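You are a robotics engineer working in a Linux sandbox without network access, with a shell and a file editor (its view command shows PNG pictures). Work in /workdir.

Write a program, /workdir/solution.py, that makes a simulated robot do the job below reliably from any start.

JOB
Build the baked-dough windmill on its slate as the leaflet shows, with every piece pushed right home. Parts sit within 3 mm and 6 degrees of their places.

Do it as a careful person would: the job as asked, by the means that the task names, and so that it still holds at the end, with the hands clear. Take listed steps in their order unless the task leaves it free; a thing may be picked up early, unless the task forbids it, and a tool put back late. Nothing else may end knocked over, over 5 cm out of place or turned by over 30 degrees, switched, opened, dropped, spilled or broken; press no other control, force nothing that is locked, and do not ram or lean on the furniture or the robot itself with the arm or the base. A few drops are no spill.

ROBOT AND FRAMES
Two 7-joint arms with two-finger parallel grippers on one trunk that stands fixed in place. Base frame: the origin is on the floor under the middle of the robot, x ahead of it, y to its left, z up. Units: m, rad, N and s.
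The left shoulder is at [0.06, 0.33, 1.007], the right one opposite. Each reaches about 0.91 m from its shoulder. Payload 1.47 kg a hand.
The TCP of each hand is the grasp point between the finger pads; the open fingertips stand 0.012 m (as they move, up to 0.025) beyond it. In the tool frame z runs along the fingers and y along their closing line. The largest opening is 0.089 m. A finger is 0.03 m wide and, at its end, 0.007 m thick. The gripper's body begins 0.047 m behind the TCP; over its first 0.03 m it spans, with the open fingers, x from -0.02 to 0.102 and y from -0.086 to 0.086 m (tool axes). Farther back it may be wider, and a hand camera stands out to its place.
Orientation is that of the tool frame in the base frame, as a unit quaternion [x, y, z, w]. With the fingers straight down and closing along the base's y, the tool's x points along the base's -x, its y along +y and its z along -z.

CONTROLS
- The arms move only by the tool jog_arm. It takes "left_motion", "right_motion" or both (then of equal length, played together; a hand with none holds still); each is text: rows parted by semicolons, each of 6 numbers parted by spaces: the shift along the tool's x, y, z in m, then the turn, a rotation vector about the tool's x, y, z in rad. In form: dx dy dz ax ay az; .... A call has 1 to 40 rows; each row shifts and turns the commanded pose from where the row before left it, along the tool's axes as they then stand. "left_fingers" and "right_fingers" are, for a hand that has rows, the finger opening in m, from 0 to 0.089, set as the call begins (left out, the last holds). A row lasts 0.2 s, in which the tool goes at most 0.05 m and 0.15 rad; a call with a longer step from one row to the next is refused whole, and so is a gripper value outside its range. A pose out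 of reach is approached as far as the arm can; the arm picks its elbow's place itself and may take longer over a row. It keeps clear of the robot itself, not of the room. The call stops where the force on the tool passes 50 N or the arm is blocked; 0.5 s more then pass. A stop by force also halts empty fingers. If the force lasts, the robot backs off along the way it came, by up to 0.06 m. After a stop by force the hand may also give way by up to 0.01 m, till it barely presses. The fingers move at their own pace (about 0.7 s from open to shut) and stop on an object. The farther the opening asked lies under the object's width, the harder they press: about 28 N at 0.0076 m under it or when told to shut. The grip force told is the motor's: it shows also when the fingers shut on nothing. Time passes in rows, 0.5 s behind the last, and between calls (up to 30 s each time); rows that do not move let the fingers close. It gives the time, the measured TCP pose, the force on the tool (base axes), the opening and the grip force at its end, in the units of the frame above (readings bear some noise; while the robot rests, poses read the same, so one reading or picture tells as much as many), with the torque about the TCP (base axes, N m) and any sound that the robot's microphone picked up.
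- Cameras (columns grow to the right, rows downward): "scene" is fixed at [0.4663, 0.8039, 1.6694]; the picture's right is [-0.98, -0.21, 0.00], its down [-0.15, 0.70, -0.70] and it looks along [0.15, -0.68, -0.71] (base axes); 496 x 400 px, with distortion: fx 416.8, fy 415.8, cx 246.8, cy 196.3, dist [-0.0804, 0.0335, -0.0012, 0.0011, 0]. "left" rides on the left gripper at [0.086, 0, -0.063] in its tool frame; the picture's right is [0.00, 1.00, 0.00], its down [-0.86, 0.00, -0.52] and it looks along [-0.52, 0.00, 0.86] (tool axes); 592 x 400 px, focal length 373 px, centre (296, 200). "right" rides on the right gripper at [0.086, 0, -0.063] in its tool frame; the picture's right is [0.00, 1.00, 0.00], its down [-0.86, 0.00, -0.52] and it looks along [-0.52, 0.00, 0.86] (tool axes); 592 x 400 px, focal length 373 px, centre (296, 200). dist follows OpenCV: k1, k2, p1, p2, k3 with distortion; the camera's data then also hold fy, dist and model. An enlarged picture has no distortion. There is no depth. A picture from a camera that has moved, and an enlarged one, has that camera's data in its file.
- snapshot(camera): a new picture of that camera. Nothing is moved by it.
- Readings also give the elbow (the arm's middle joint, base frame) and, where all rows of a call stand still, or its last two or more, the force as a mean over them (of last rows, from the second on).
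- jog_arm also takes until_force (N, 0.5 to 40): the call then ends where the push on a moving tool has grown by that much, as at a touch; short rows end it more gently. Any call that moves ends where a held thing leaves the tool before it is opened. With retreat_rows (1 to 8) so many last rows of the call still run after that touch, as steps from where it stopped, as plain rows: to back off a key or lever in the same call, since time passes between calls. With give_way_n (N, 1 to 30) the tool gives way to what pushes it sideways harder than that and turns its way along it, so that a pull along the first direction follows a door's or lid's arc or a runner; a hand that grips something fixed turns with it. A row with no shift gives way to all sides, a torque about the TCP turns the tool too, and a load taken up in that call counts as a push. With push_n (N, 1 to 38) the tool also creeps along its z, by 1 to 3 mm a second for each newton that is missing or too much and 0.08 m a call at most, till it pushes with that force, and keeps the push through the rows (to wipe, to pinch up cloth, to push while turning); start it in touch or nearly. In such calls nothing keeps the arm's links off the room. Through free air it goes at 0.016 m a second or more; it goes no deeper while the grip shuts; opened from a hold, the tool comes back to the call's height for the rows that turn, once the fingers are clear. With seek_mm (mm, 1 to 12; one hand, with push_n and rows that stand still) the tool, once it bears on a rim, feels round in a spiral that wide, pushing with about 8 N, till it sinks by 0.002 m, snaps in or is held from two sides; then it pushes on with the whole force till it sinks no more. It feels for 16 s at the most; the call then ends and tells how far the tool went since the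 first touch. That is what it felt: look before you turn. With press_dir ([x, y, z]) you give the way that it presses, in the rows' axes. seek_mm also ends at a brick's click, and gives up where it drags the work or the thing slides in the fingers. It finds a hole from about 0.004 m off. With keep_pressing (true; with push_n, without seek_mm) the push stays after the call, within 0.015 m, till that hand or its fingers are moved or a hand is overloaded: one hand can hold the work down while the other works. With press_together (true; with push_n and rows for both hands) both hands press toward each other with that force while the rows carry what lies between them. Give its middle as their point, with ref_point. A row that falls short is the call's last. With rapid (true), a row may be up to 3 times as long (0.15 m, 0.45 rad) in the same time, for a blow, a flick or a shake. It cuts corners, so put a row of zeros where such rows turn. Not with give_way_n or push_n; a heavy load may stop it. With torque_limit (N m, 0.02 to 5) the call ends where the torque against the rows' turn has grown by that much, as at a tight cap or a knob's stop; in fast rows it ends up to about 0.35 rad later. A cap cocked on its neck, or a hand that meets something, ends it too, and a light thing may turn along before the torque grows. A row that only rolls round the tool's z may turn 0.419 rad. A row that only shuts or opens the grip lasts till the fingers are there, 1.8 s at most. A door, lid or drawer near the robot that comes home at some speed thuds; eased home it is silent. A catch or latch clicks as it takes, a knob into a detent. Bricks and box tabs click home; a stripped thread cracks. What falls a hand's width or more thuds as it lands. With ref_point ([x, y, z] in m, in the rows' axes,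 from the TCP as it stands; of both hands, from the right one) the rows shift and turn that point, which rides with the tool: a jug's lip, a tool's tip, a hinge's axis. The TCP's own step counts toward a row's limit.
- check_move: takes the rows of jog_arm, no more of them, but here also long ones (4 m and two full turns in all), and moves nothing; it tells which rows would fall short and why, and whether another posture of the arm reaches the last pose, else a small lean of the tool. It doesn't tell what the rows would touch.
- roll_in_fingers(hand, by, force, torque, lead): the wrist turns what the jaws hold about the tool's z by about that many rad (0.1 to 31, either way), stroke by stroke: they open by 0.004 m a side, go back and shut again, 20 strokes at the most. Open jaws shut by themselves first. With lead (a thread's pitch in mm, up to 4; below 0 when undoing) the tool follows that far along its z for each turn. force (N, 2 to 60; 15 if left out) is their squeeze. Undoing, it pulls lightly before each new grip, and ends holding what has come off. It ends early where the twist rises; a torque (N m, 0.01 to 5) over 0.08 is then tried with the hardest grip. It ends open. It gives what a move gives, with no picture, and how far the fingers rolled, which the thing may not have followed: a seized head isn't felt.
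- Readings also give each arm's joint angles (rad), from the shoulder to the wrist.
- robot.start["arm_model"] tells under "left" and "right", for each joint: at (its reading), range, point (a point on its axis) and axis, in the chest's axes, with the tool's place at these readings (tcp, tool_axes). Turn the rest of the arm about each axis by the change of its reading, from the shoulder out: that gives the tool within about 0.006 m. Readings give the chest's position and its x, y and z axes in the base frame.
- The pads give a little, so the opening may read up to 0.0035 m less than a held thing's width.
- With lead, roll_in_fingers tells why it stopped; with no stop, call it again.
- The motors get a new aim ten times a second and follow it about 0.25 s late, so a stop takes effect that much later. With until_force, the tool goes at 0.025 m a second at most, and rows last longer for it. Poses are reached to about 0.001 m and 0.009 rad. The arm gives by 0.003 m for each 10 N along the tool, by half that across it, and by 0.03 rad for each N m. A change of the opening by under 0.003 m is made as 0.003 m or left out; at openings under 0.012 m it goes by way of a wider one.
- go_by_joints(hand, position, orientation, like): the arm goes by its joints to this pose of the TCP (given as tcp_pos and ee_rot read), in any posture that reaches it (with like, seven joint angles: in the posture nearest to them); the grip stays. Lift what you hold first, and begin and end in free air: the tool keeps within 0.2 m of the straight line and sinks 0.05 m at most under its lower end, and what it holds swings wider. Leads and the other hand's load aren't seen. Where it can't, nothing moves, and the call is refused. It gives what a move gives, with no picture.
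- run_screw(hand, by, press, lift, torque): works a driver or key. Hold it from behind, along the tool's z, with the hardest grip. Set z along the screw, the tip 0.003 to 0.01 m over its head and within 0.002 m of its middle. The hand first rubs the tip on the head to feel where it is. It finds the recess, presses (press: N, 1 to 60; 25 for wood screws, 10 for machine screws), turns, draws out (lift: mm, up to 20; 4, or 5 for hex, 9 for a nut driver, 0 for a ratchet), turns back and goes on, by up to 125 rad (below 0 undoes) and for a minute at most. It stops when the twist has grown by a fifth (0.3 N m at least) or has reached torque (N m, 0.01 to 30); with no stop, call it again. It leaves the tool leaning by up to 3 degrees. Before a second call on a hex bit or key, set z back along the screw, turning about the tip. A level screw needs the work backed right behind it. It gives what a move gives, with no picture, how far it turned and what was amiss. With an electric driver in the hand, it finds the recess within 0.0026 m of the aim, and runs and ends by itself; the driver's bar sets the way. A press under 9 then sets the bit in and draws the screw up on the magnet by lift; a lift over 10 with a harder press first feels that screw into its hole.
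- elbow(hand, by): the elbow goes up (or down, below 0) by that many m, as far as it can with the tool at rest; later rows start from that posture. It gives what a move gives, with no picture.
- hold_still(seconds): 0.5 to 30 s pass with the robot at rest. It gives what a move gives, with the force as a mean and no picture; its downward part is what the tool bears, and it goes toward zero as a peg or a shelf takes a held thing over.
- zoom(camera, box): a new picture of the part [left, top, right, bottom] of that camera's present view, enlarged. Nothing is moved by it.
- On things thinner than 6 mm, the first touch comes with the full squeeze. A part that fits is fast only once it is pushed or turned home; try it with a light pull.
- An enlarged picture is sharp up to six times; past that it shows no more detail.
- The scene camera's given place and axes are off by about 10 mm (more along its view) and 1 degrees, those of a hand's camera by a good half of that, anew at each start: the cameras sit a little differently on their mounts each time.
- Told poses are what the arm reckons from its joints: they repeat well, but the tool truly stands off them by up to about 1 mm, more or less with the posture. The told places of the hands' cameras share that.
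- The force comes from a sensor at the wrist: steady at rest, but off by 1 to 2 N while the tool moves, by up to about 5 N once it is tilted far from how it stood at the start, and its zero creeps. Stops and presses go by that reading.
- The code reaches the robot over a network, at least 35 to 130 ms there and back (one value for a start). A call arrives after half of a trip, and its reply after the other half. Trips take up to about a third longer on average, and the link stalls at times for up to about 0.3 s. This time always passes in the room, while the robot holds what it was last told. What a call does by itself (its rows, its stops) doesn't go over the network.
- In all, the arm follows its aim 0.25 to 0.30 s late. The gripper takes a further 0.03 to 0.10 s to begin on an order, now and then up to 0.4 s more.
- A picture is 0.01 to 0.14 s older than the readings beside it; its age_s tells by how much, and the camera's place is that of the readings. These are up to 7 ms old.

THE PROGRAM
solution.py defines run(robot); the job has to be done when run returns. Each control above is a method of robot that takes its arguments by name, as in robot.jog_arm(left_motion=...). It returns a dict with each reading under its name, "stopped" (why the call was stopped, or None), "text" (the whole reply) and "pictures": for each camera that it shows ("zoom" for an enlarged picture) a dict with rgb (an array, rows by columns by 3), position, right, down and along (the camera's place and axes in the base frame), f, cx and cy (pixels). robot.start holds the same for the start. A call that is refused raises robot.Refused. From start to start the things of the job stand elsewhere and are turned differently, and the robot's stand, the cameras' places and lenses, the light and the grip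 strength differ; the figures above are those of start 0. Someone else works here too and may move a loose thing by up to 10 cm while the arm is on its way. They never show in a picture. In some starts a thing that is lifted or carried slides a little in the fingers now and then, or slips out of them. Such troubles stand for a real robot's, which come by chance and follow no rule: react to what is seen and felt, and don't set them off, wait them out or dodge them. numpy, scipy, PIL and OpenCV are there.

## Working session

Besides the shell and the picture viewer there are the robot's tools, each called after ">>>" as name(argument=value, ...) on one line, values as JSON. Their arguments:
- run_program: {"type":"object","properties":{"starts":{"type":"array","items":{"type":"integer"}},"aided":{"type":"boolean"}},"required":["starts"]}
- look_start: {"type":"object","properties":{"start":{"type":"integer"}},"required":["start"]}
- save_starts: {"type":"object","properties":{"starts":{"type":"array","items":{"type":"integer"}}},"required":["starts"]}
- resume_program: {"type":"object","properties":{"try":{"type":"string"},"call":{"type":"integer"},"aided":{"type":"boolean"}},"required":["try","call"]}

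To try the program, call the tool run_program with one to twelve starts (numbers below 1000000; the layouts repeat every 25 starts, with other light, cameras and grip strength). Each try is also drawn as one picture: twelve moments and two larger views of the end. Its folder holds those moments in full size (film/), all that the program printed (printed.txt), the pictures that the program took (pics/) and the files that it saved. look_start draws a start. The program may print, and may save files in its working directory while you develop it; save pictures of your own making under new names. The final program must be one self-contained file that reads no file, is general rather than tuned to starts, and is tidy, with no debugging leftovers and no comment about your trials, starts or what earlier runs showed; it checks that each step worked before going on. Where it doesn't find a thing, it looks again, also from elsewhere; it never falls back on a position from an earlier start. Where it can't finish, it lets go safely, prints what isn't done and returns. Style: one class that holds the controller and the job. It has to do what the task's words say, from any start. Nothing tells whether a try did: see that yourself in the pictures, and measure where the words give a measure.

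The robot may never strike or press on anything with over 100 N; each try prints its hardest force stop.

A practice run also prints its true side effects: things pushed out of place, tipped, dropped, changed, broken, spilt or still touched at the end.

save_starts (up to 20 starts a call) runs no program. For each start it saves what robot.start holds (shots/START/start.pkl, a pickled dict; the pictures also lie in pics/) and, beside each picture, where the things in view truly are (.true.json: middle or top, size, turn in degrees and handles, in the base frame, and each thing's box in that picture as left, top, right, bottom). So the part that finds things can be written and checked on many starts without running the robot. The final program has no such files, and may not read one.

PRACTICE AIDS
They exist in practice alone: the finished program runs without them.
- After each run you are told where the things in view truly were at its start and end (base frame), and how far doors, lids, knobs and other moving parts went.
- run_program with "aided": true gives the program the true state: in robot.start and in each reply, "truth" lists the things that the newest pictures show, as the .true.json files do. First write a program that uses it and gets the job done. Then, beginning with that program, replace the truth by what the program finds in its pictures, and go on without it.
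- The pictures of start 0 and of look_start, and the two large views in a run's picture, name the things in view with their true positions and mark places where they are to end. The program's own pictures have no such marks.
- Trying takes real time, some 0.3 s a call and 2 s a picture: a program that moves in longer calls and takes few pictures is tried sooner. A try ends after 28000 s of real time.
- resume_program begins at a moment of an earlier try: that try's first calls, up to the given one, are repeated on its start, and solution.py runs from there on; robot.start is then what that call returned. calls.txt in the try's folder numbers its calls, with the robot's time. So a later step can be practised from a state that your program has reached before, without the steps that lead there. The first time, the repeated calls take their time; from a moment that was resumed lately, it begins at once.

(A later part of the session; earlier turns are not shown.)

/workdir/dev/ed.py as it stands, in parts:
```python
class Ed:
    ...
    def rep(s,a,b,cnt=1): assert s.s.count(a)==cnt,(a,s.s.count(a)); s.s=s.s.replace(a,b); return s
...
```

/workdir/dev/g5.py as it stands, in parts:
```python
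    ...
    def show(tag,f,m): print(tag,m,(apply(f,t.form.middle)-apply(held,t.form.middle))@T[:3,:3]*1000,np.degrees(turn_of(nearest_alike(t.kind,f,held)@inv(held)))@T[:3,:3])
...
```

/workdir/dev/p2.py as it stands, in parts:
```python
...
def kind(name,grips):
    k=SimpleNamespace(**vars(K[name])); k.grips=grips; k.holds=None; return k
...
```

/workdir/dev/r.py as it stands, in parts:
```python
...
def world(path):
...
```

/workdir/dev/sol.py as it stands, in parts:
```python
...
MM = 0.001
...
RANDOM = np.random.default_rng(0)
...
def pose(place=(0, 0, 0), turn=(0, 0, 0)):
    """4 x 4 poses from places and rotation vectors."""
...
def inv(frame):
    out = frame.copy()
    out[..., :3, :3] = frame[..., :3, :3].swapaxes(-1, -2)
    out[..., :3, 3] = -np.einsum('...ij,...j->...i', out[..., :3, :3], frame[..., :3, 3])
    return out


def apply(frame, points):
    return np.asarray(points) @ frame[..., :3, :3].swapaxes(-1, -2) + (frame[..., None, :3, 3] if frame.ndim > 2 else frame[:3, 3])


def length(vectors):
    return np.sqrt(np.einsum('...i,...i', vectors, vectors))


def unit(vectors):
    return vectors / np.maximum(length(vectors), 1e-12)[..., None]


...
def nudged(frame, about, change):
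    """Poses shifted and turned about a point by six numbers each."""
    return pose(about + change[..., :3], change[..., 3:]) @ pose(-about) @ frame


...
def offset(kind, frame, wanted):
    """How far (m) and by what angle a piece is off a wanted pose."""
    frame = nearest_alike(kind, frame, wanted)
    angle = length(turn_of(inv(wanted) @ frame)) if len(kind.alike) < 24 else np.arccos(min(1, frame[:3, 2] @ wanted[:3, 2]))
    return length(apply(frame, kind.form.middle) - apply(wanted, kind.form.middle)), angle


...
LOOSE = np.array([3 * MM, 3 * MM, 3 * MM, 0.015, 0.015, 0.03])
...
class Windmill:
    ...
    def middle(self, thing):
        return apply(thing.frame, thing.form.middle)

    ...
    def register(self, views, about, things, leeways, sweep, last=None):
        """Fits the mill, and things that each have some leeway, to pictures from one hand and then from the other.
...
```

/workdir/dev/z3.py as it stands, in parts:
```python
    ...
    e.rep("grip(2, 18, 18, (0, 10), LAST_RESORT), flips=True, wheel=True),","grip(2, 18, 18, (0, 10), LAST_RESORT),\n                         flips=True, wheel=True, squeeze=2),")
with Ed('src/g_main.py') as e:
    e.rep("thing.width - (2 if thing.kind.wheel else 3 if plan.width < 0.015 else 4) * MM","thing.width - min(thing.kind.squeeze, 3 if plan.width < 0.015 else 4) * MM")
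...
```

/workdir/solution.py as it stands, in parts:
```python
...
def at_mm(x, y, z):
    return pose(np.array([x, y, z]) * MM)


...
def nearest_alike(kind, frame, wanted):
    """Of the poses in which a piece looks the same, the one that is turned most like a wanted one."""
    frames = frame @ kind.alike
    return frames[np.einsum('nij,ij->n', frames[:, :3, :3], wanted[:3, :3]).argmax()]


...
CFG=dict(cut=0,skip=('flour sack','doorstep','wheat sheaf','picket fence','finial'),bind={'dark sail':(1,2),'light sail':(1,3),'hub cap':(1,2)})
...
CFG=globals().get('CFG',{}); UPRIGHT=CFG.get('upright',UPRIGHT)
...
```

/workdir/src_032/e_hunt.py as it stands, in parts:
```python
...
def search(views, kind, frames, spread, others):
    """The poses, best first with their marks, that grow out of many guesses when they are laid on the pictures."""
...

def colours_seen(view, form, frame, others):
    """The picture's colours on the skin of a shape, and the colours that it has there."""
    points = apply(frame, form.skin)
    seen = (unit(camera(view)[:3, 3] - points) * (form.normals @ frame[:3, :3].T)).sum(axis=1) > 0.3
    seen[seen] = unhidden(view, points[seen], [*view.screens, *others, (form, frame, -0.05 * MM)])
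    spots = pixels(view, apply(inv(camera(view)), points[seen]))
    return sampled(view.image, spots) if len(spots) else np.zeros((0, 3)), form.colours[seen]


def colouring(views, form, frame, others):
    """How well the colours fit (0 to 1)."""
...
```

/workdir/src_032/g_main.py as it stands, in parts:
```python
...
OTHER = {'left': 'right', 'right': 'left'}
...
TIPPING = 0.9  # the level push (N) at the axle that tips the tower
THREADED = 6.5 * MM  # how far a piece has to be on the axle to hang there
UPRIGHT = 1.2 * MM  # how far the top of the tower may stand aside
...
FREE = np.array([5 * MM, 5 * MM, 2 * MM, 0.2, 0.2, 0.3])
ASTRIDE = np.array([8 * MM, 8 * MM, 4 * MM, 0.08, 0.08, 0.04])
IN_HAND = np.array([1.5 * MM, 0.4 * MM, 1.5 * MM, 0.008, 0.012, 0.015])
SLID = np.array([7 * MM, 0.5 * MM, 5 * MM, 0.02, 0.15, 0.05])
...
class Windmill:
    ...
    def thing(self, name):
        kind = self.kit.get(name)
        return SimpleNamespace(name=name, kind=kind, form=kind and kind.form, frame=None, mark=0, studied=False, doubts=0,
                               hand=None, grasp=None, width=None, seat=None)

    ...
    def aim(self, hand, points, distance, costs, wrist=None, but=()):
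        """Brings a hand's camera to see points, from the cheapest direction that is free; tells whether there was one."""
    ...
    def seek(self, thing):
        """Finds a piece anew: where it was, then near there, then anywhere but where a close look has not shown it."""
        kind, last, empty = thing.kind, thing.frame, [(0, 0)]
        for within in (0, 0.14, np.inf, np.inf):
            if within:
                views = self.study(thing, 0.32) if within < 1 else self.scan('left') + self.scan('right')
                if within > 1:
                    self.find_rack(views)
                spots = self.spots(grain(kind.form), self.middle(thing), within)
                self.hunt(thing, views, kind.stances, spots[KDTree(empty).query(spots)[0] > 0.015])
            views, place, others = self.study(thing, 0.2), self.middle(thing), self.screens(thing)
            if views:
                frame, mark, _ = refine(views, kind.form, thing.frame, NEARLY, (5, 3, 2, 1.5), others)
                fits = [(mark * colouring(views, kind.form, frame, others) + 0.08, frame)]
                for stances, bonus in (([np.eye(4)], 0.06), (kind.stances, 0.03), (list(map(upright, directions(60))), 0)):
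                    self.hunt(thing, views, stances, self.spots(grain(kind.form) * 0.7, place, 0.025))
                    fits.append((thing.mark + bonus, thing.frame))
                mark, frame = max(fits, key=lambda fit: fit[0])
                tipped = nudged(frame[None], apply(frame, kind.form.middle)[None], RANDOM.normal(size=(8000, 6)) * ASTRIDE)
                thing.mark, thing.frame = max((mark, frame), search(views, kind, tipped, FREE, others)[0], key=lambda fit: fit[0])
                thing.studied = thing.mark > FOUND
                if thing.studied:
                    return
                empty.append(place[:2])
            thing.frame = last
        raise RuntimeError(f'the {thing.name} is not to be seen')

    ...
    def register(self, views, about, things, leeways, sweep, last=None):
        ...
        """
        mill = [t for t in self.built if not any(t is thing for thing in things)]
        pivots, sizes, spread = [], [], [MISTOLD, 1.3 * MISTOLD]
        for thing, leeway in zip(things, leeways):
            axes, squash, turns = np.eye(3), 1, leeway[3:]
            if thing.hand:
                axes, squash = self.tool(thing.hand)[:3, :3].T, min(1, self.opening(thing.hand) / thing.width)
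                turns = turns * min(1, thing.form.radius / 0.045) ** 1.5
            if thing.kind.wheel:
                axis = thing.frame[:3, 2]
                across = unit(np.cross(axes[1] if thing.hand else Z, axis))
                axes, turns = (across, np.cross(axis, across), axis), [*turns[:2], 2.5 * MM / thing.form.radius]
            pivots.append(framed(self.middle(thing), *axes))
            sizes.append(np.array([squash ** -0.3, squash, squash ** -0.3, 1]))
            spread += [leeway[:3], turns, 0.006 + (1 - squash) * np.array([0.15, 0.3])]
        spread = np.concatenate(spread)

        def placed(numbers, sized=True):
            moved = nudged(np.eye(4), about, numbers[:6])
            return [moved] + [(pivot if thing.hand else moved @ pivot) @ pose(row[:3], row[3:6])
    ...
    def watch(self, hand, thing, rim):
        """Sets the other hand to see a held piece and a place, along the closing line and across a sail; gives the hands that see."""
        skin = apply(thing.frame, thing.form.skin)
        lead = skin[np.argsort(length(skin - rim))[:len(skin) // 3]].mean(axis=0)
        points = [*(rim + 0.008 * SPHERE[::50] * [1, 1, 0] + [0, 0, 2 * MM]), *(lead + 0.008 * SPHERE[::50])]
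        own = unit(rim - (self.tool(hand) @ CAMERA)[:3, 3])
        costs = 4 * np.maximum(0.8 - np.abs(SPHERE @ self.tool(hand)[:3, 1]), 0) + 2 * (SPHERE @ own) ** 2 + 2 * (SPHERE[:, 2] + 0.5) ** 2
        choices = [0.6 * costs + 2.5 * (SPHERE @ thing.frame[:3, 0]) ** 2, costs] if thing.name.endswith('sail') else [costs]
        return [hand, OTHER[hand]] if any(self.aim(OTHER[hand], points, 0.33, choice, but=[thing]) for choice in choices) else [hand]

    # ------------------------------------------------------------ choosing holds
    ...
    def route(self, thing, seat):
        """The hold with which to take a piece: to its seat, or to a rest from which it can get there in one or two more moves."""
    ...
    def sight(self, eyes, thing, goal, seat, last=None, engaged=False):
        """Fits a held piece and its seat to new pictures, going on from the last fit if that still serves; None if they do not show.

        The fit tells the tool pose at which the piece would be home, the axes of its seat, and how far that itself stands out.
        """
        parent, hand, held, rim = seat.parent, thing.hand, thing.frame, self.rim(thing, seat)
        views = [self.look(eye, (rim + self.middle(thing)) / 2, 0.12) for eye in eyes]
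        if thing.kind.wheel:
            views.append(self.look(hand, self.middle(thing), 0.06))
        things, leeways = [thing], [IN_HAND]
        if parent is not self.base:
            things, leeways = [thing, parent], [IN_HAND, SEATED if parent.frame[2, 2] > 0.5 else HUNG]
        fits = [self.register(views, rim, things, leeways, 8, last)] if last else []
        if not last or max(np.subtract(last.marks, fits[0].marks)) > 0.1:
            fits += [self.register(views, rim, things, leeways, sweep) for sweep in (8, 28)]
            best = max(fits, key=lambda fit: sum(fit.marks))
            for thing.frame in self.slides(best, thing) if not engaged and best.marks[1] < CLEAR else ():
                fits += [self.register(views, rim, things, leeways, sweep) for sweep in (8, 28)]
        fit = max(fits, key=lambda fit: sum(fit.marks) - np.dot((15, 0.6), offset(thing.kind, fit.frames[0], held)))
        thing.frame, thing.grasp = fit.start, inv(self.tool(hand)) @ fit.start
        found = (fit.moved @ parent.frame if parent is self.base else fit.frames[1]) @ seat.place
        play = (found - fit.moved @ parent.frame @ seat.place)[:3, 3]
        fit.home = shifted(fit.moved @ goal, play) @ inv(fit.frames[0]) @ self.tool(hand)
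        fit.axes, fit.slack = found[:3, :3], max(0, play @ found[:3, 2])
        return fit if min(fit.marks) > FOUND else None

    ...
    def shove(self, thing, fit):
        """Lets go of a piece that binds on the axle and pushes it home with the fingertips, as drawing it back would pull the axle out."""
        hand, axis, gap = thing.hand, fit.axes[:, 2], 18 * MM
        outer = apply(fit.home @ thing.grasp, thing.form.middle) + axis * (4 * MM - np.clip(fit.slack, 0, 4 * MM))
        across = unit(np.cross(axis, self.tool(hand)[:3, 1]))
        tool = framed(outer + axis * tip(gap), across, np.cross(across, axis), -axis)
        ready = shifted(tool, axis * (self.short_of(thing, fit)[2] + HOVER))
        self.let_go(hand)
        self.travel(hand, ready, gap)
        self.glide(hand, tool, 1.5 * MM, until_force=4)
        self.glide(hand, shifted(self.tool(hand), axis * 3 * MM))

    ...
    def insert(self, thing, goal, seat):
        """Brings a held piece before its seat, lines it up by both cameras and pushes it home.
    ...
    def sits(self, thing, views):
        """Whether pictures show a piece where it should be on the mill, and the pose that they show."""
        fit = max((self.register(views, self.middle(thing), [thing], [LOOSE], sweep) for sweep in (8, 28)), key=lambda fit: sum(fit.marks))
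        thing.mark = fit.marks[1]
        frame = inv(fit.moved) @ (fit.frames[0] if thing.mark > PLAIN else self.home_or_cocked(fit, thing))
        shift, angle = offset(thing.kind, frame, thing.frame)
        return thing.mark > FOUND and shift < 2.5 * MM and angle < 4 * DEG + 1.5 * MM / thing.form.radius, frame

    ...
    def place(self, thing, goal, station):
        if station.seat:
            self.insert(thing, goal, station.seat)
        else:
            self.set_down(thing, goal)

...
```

View /workdir/dev/v.png

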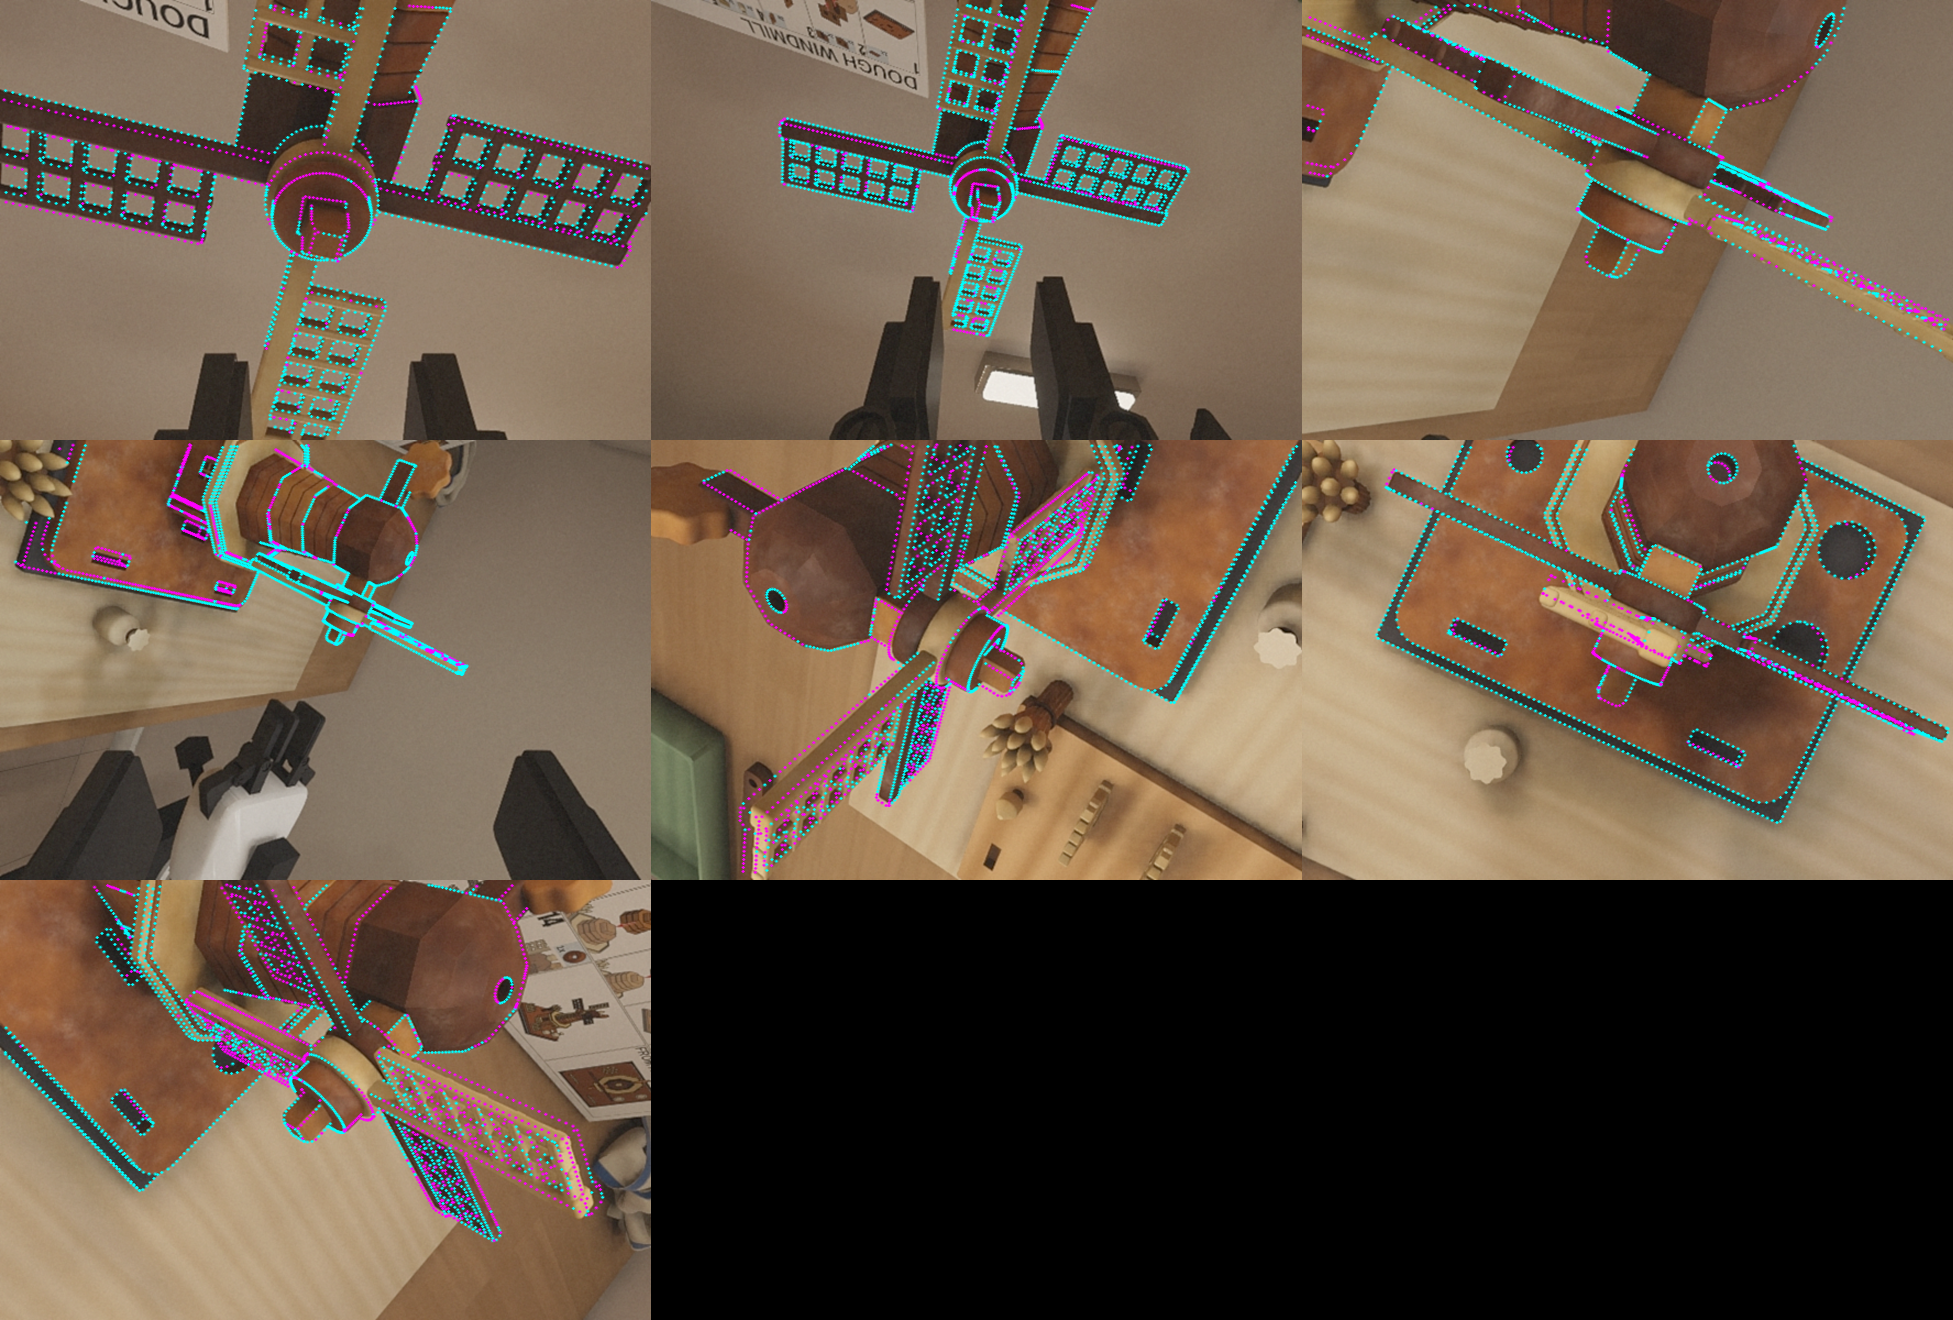

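```bash
cd /workdir && export OMP_NUM_THREADS=1 && cat > dev/z9.py <<'E'
import sys; sys.path.insert(0,'dev')
from ed import Ed
with Ed('src/g_main.py') as e:
    e.rep("""            if thing.kind.wheel:
                axis = thing.frame[:3, 2]
                across = unit(np.cross(axes[1] if thing.hand else Z, axis))
""","""            if thing.hand and thing.kind.wheel:
                axis = thing.frame[:3, 2]
                across = unit(np.cross(axes[1], axis))
""")
    e.rep("""        return [hand, OTHER[hand]] if any(self.aim(OTHER[hand], points, 0.33, choice, but=[thing]) for choice in choices) else [hand]
""","""        seen = any(self.aim(OTHER[hand], points, distance, choice, but=[thing]) for distance in (0.33, 0.42, 0.5) for choice in choices)
        return [hand, OTHER[hand]] if seen else [hand]
""")
    e.rep("""        found = (fit.moved @ parent.frame if parent is self.base else fit.frames[1]) @ seat.place
        play = (found - fit.moved @ parent.frame @ seat.place)[:3, 3]
""","""        known = fit.moved @ parent.frame @ seat.place
        found = known if parent is self.base else fit.frames[1] @ seat.place
        if known[2, 2] > 0.5 and length((found - known)[:3, 3]) > ASTRAY:
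            found = known
        play = (found - known)[:3, 3]
""")
    e.rep("""THREADED = 6.5""","""ASTRAY = 2.2 * MM  # a seat on the tower that seems farther aside than this is misjudged
THREADED = 6.5""")
    e.rep("""IN_HAND = np.array(""","""PERCHED = np.array([10 * MM, 10 * MM, 6 * MM, 0.2, 0.2, 0.1])
IN_HAND = np.array(""")
    e.rep("""                fits = [(mark * colouring(views, kind.form, frame, others) + 0.08, frame)]
""","""                fits = [(mark * colouring(views, kind.form, frame, others) + 0.08, frame)]
                if place[2] > self.base.frame[2, 3] + 0.04:
                    fits.append(search(views, kind, strewn(kind.form, thing.frame, PERCHED, 20000), FREE, others)[0])
""")
    e.rep("""                tipped = nudged(frame[None], apply(frame, kind.form.middle)[None], RANDOM.normal(size=(8000, 6)) * ASTRIDE)
""","""                tipped = strewn(kind.form, frame, ASTRIDE, 8000)
""")
    e.rep("axis * (4 * MM - np.clip(fit.slack, 0, 4 * MM))","axis * (4.5 * MM - min(fit.slack, 4 * MM))")
with Ed('src/e_hunt.py') as e:
    e.rep("""def colours_seen(""",'''def strewn(form, frame, spread, count):
    """Random poses about a pose."""
    return nudged(frame[None], apply(frame, form.middle)[None], RANDOM.normal(size=(count, 6)) * spread)


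def colours_seen(''')
E
python dev/z9.py && ./build.sh && cat > dev/z10.py <<'E'
import sys; sys.path.insert(0,'dev')
from r import *
import re
# cap verifies
for d in sorted(glob.glob('runs/029_*')+glob.glob('runs/03[012]_*')):
    L=[l for l in open(d+'/log.txt') if re.search(r'reg\d/8 mill[^|]*\| hub cap[^|]*$',l)]
    o=''
    for l in L:
        w,V,s=world(f'{d}/s{int(l.split()[0]):04d}_reg.pkl'); th=w.all[s['i'][0]]; g,F=w.sits(th,V)
        o+=f' | {len(V)} {g} {th.mark:.2f} {(np.array(offset(th.kind,F,th.frame))*[1000,57.3]).round(1)}'
    print(d[5:],o,flush=True)
E
python dev/z10.py
```

```text
029_start200  | 4 True 0.58 [0.9 2.6]
029_start201  | 4 True 0.55 [1.1 2.9]
029_start203  | 4 True 0.53 [0.7 1.8]
029_start204  | 4 True 0.44 [1.  4.4]
029_start205  | 4 True 0.56 [1.2 3.1]
029_start207  | 4 True 0.62 [0.9 3.2]
029_start208  | 4 False 0.54 [6.8 3.5]
029_start210  | 4 True 0.49 [0.6 1.7]
029_start212  | 4 True 0.50 [1.  2.6]
029_start217  | 4 True 0.52 [0.9 1. ]
030_start227  | 4 True 0.61 [1.4 4.3]
030_start231  | 4 True 0.57 [1.  1.3]
030_start234  | 4 True 0.56 [1.2 2. ]
030_start236  | 4 True 0.59 [1.  3.2]
030_start237  | 4 True 0.55 [0.8 1.6]
030_start238  | 4 True 0.53 [1.3 0.8]
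030_start239  | 4 True 0.55 [1.5 1.7]
030_start240  | 4 True 0.58 [1.  3.8]
030_start241  | 4 True 0.55 [1.6 2.6]
030_start243  | 4 True 0.60 [0.9 1.4]
031_start226  | 4 True 0.58 [1.  3.2]
031_start232  | 4 True 0.52 [2.2 3.9]
031_start236  | 4 True 0.63 [1.3 2. ]
031_start242  | 4 True 0.60 [1.1 0.8]
031_start244  | 4 True 0.49 [0.9 0.8]
031_start245  | 4 True 0.58 [1.1 2.2]
031_start246 
031_start247  | 4 True 0.57 [1.4 3.2]
031_start248  | 4 True 0.60 [1.  3.1]
031_start249  | 4 True 0.51 [1.7 1.7]
032_start203  | 4 True 0.54 [0.9 3.1]
032_start238  | 4 True 0.54 [1.7 1.4] | 3 True 0.54 [2.2 2.9] | 4 True 0.58 [1.1 2. ]
032_start245  | 4 True 0.58 [1.2 1.9]
032_start246 
```

```bash
cd /workdir && export OMP_NUM_THREADS=1 && diff -r src_032 src | grep -c '^[<>]'; grep -E 'reg[0-9]/[0-9]+ mill[^|]*\| hub cap[^|]*$' runs/029_start208/log.txt | cut -c1-160; cat > dev/z11.py <<'E'
import sys; sys.path.insert(0,'dev')
from r import *
import re
d='runs/029_start208'
l=[l for l in open(d+'/log.txt') if re.search(r'reg\d/8 mill[^|]*\| hub cap[^|]*$',l)][0]
w,V,s=world(f'{d}/s{int(l.split()[0]):04d}_reg.pkl'); th=w.all[s['i'][0]]
for sw in(8,28):
    f=w.register(V,w.middle(th),[th],[LOOSE],sw); F=inv(f.moved)@f.frames[0]; print(sw,np.round(f.marks,2),((apply(F,th.form.middle)-w.middle(th))*1000).round(1))
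for rep in range(6):
    g,F=w.sits(th,V); print(g,round(th.mark,2),((apply(F,th.form.middle)-w.middle(th))*1000).round(1))
E
python dev/z11.py
```

```text
27
 680  1670s     reg4/8 mill 0.48 [-0.6 -1.6  0.2][ 0.3 -0.5  0.5] | hub cap 0.46 [-0.7 -0.1 -1.2][-0.5 -2.  -0.4] 
 680  1670s     reg4/28 mill 0.40 [-2.  -1.2 -0.1][ 0.4 -0.3  0.5] | hub cap 0.54 [ 6.7 -2.7  1.2][-7.5 -0.2 -1.1] 
8 [0.5 0.5] [-0.7 -0.1 -1.1]
28 [0.4 0.5] [ 6.3 -2.3  1.1]
False 0.54 [ 6.3 -2.3  1.1]
False 0.54 [ 6.3 -2.3  1.1]
False 0.54 [ 6.3 -2.3  1.1]
False 0.54 [ 6.3 -2.3  1.1]
False 0.54 [ 6.3 -2.3  1.1]
False 0.54 [ 6.3 -2.3  1.1]
```

```bash
cd /workdir && export OMP_NUM_THREADS=1 && cat > dev/z12.py <<'E'
import sys; sys.path.insert(0,'dev')
from ed import Ed
with Ed('src/g_main.py') as e:
    e.rep('''        """Whether pictures show a piece where it should be on the mill, and the pose that they show."""
        fit = max((self.register(views, self.middle(thing), [thing], [LOOSE], sweep) for sweep in (8, 28)), key=lambda fit: sum(fit.marks))
''','''        """Whether pictures show a piece where it should be on the mill, and the pose that they show; it cannot be deeper than its seat."""
        fits = [self.register(views, self.middle(thing), [thing], [LOOSE], sweep) for sweep in (8, 28)]
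        fit = max(fits, key=lambda fit: ((inv(fit.moved @ thing.frame) @ fit.frames[0])[2, 3] > -3 * MM, sum(fit.marks)))
''')
E
python dev/z12.py && ./build.sh && python dev/z11.py | tail -2 && cat > dev/z13.py <<'E'
import sys; sys.path.insert(0,'dev')
from r import *
w,V,s=world('runs/032_start246/s0207_reg.pkl'); th=w.all[s['i'][0]]; par=w.built[-1]
seat=SimpleNamespace(parent=par,place=at_mm(0,0,30),depth=11*MM); goal=nearest_alike(th.kind,par.frame@seat.place,th.frame)
w.look=lambda *a,**k:V[0]; f=w.sight(['right'],th,goal,seat); print('home',((f.home@th.grasp)[:3,3]*1000).round(1),'ideal',(goal[:3,3]*1000).round(1))
w,V,s=world('runs/032_start246/s0228_hunt.pkl'); th=w.all[s['i']]; th.frame=w.built[-1].frame@at_mm(0,0,30); w.study=lambda *a:V; w.seek(th); print('seek',round(th.mark,2),(w.middle(th)*1000).round(1))
p=w.route(th,SimpleNamespace(parent=w.built[-1],place=at_mm(0,0,30),depth=11*MM)); print('route',p and (p.hand,round(p.cost,1),p.rise))
E
python dev/z13.py; ./build.sh go; rm -rf src_033; cp -r src src_033; grep -c "CFG\|DEV HOOKS\|pickle\|open(" solution.py; wc -l solution.py; python -m pyflakes solution.py 2>/dev/null | head
```

```text
True 0.45 [-0.7 -0.1 -1.1]
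True 0.45 [-0.7 -0.1 -1.1]
home [585.  -80.9 893.9] ideal [585.5 -81.4 893. ]
seek 0.62 [585.7 -64.9 919.9]
route ('right', np.float64(1.0), array([0., 0., 0.]))
0
2143 solution.py
```

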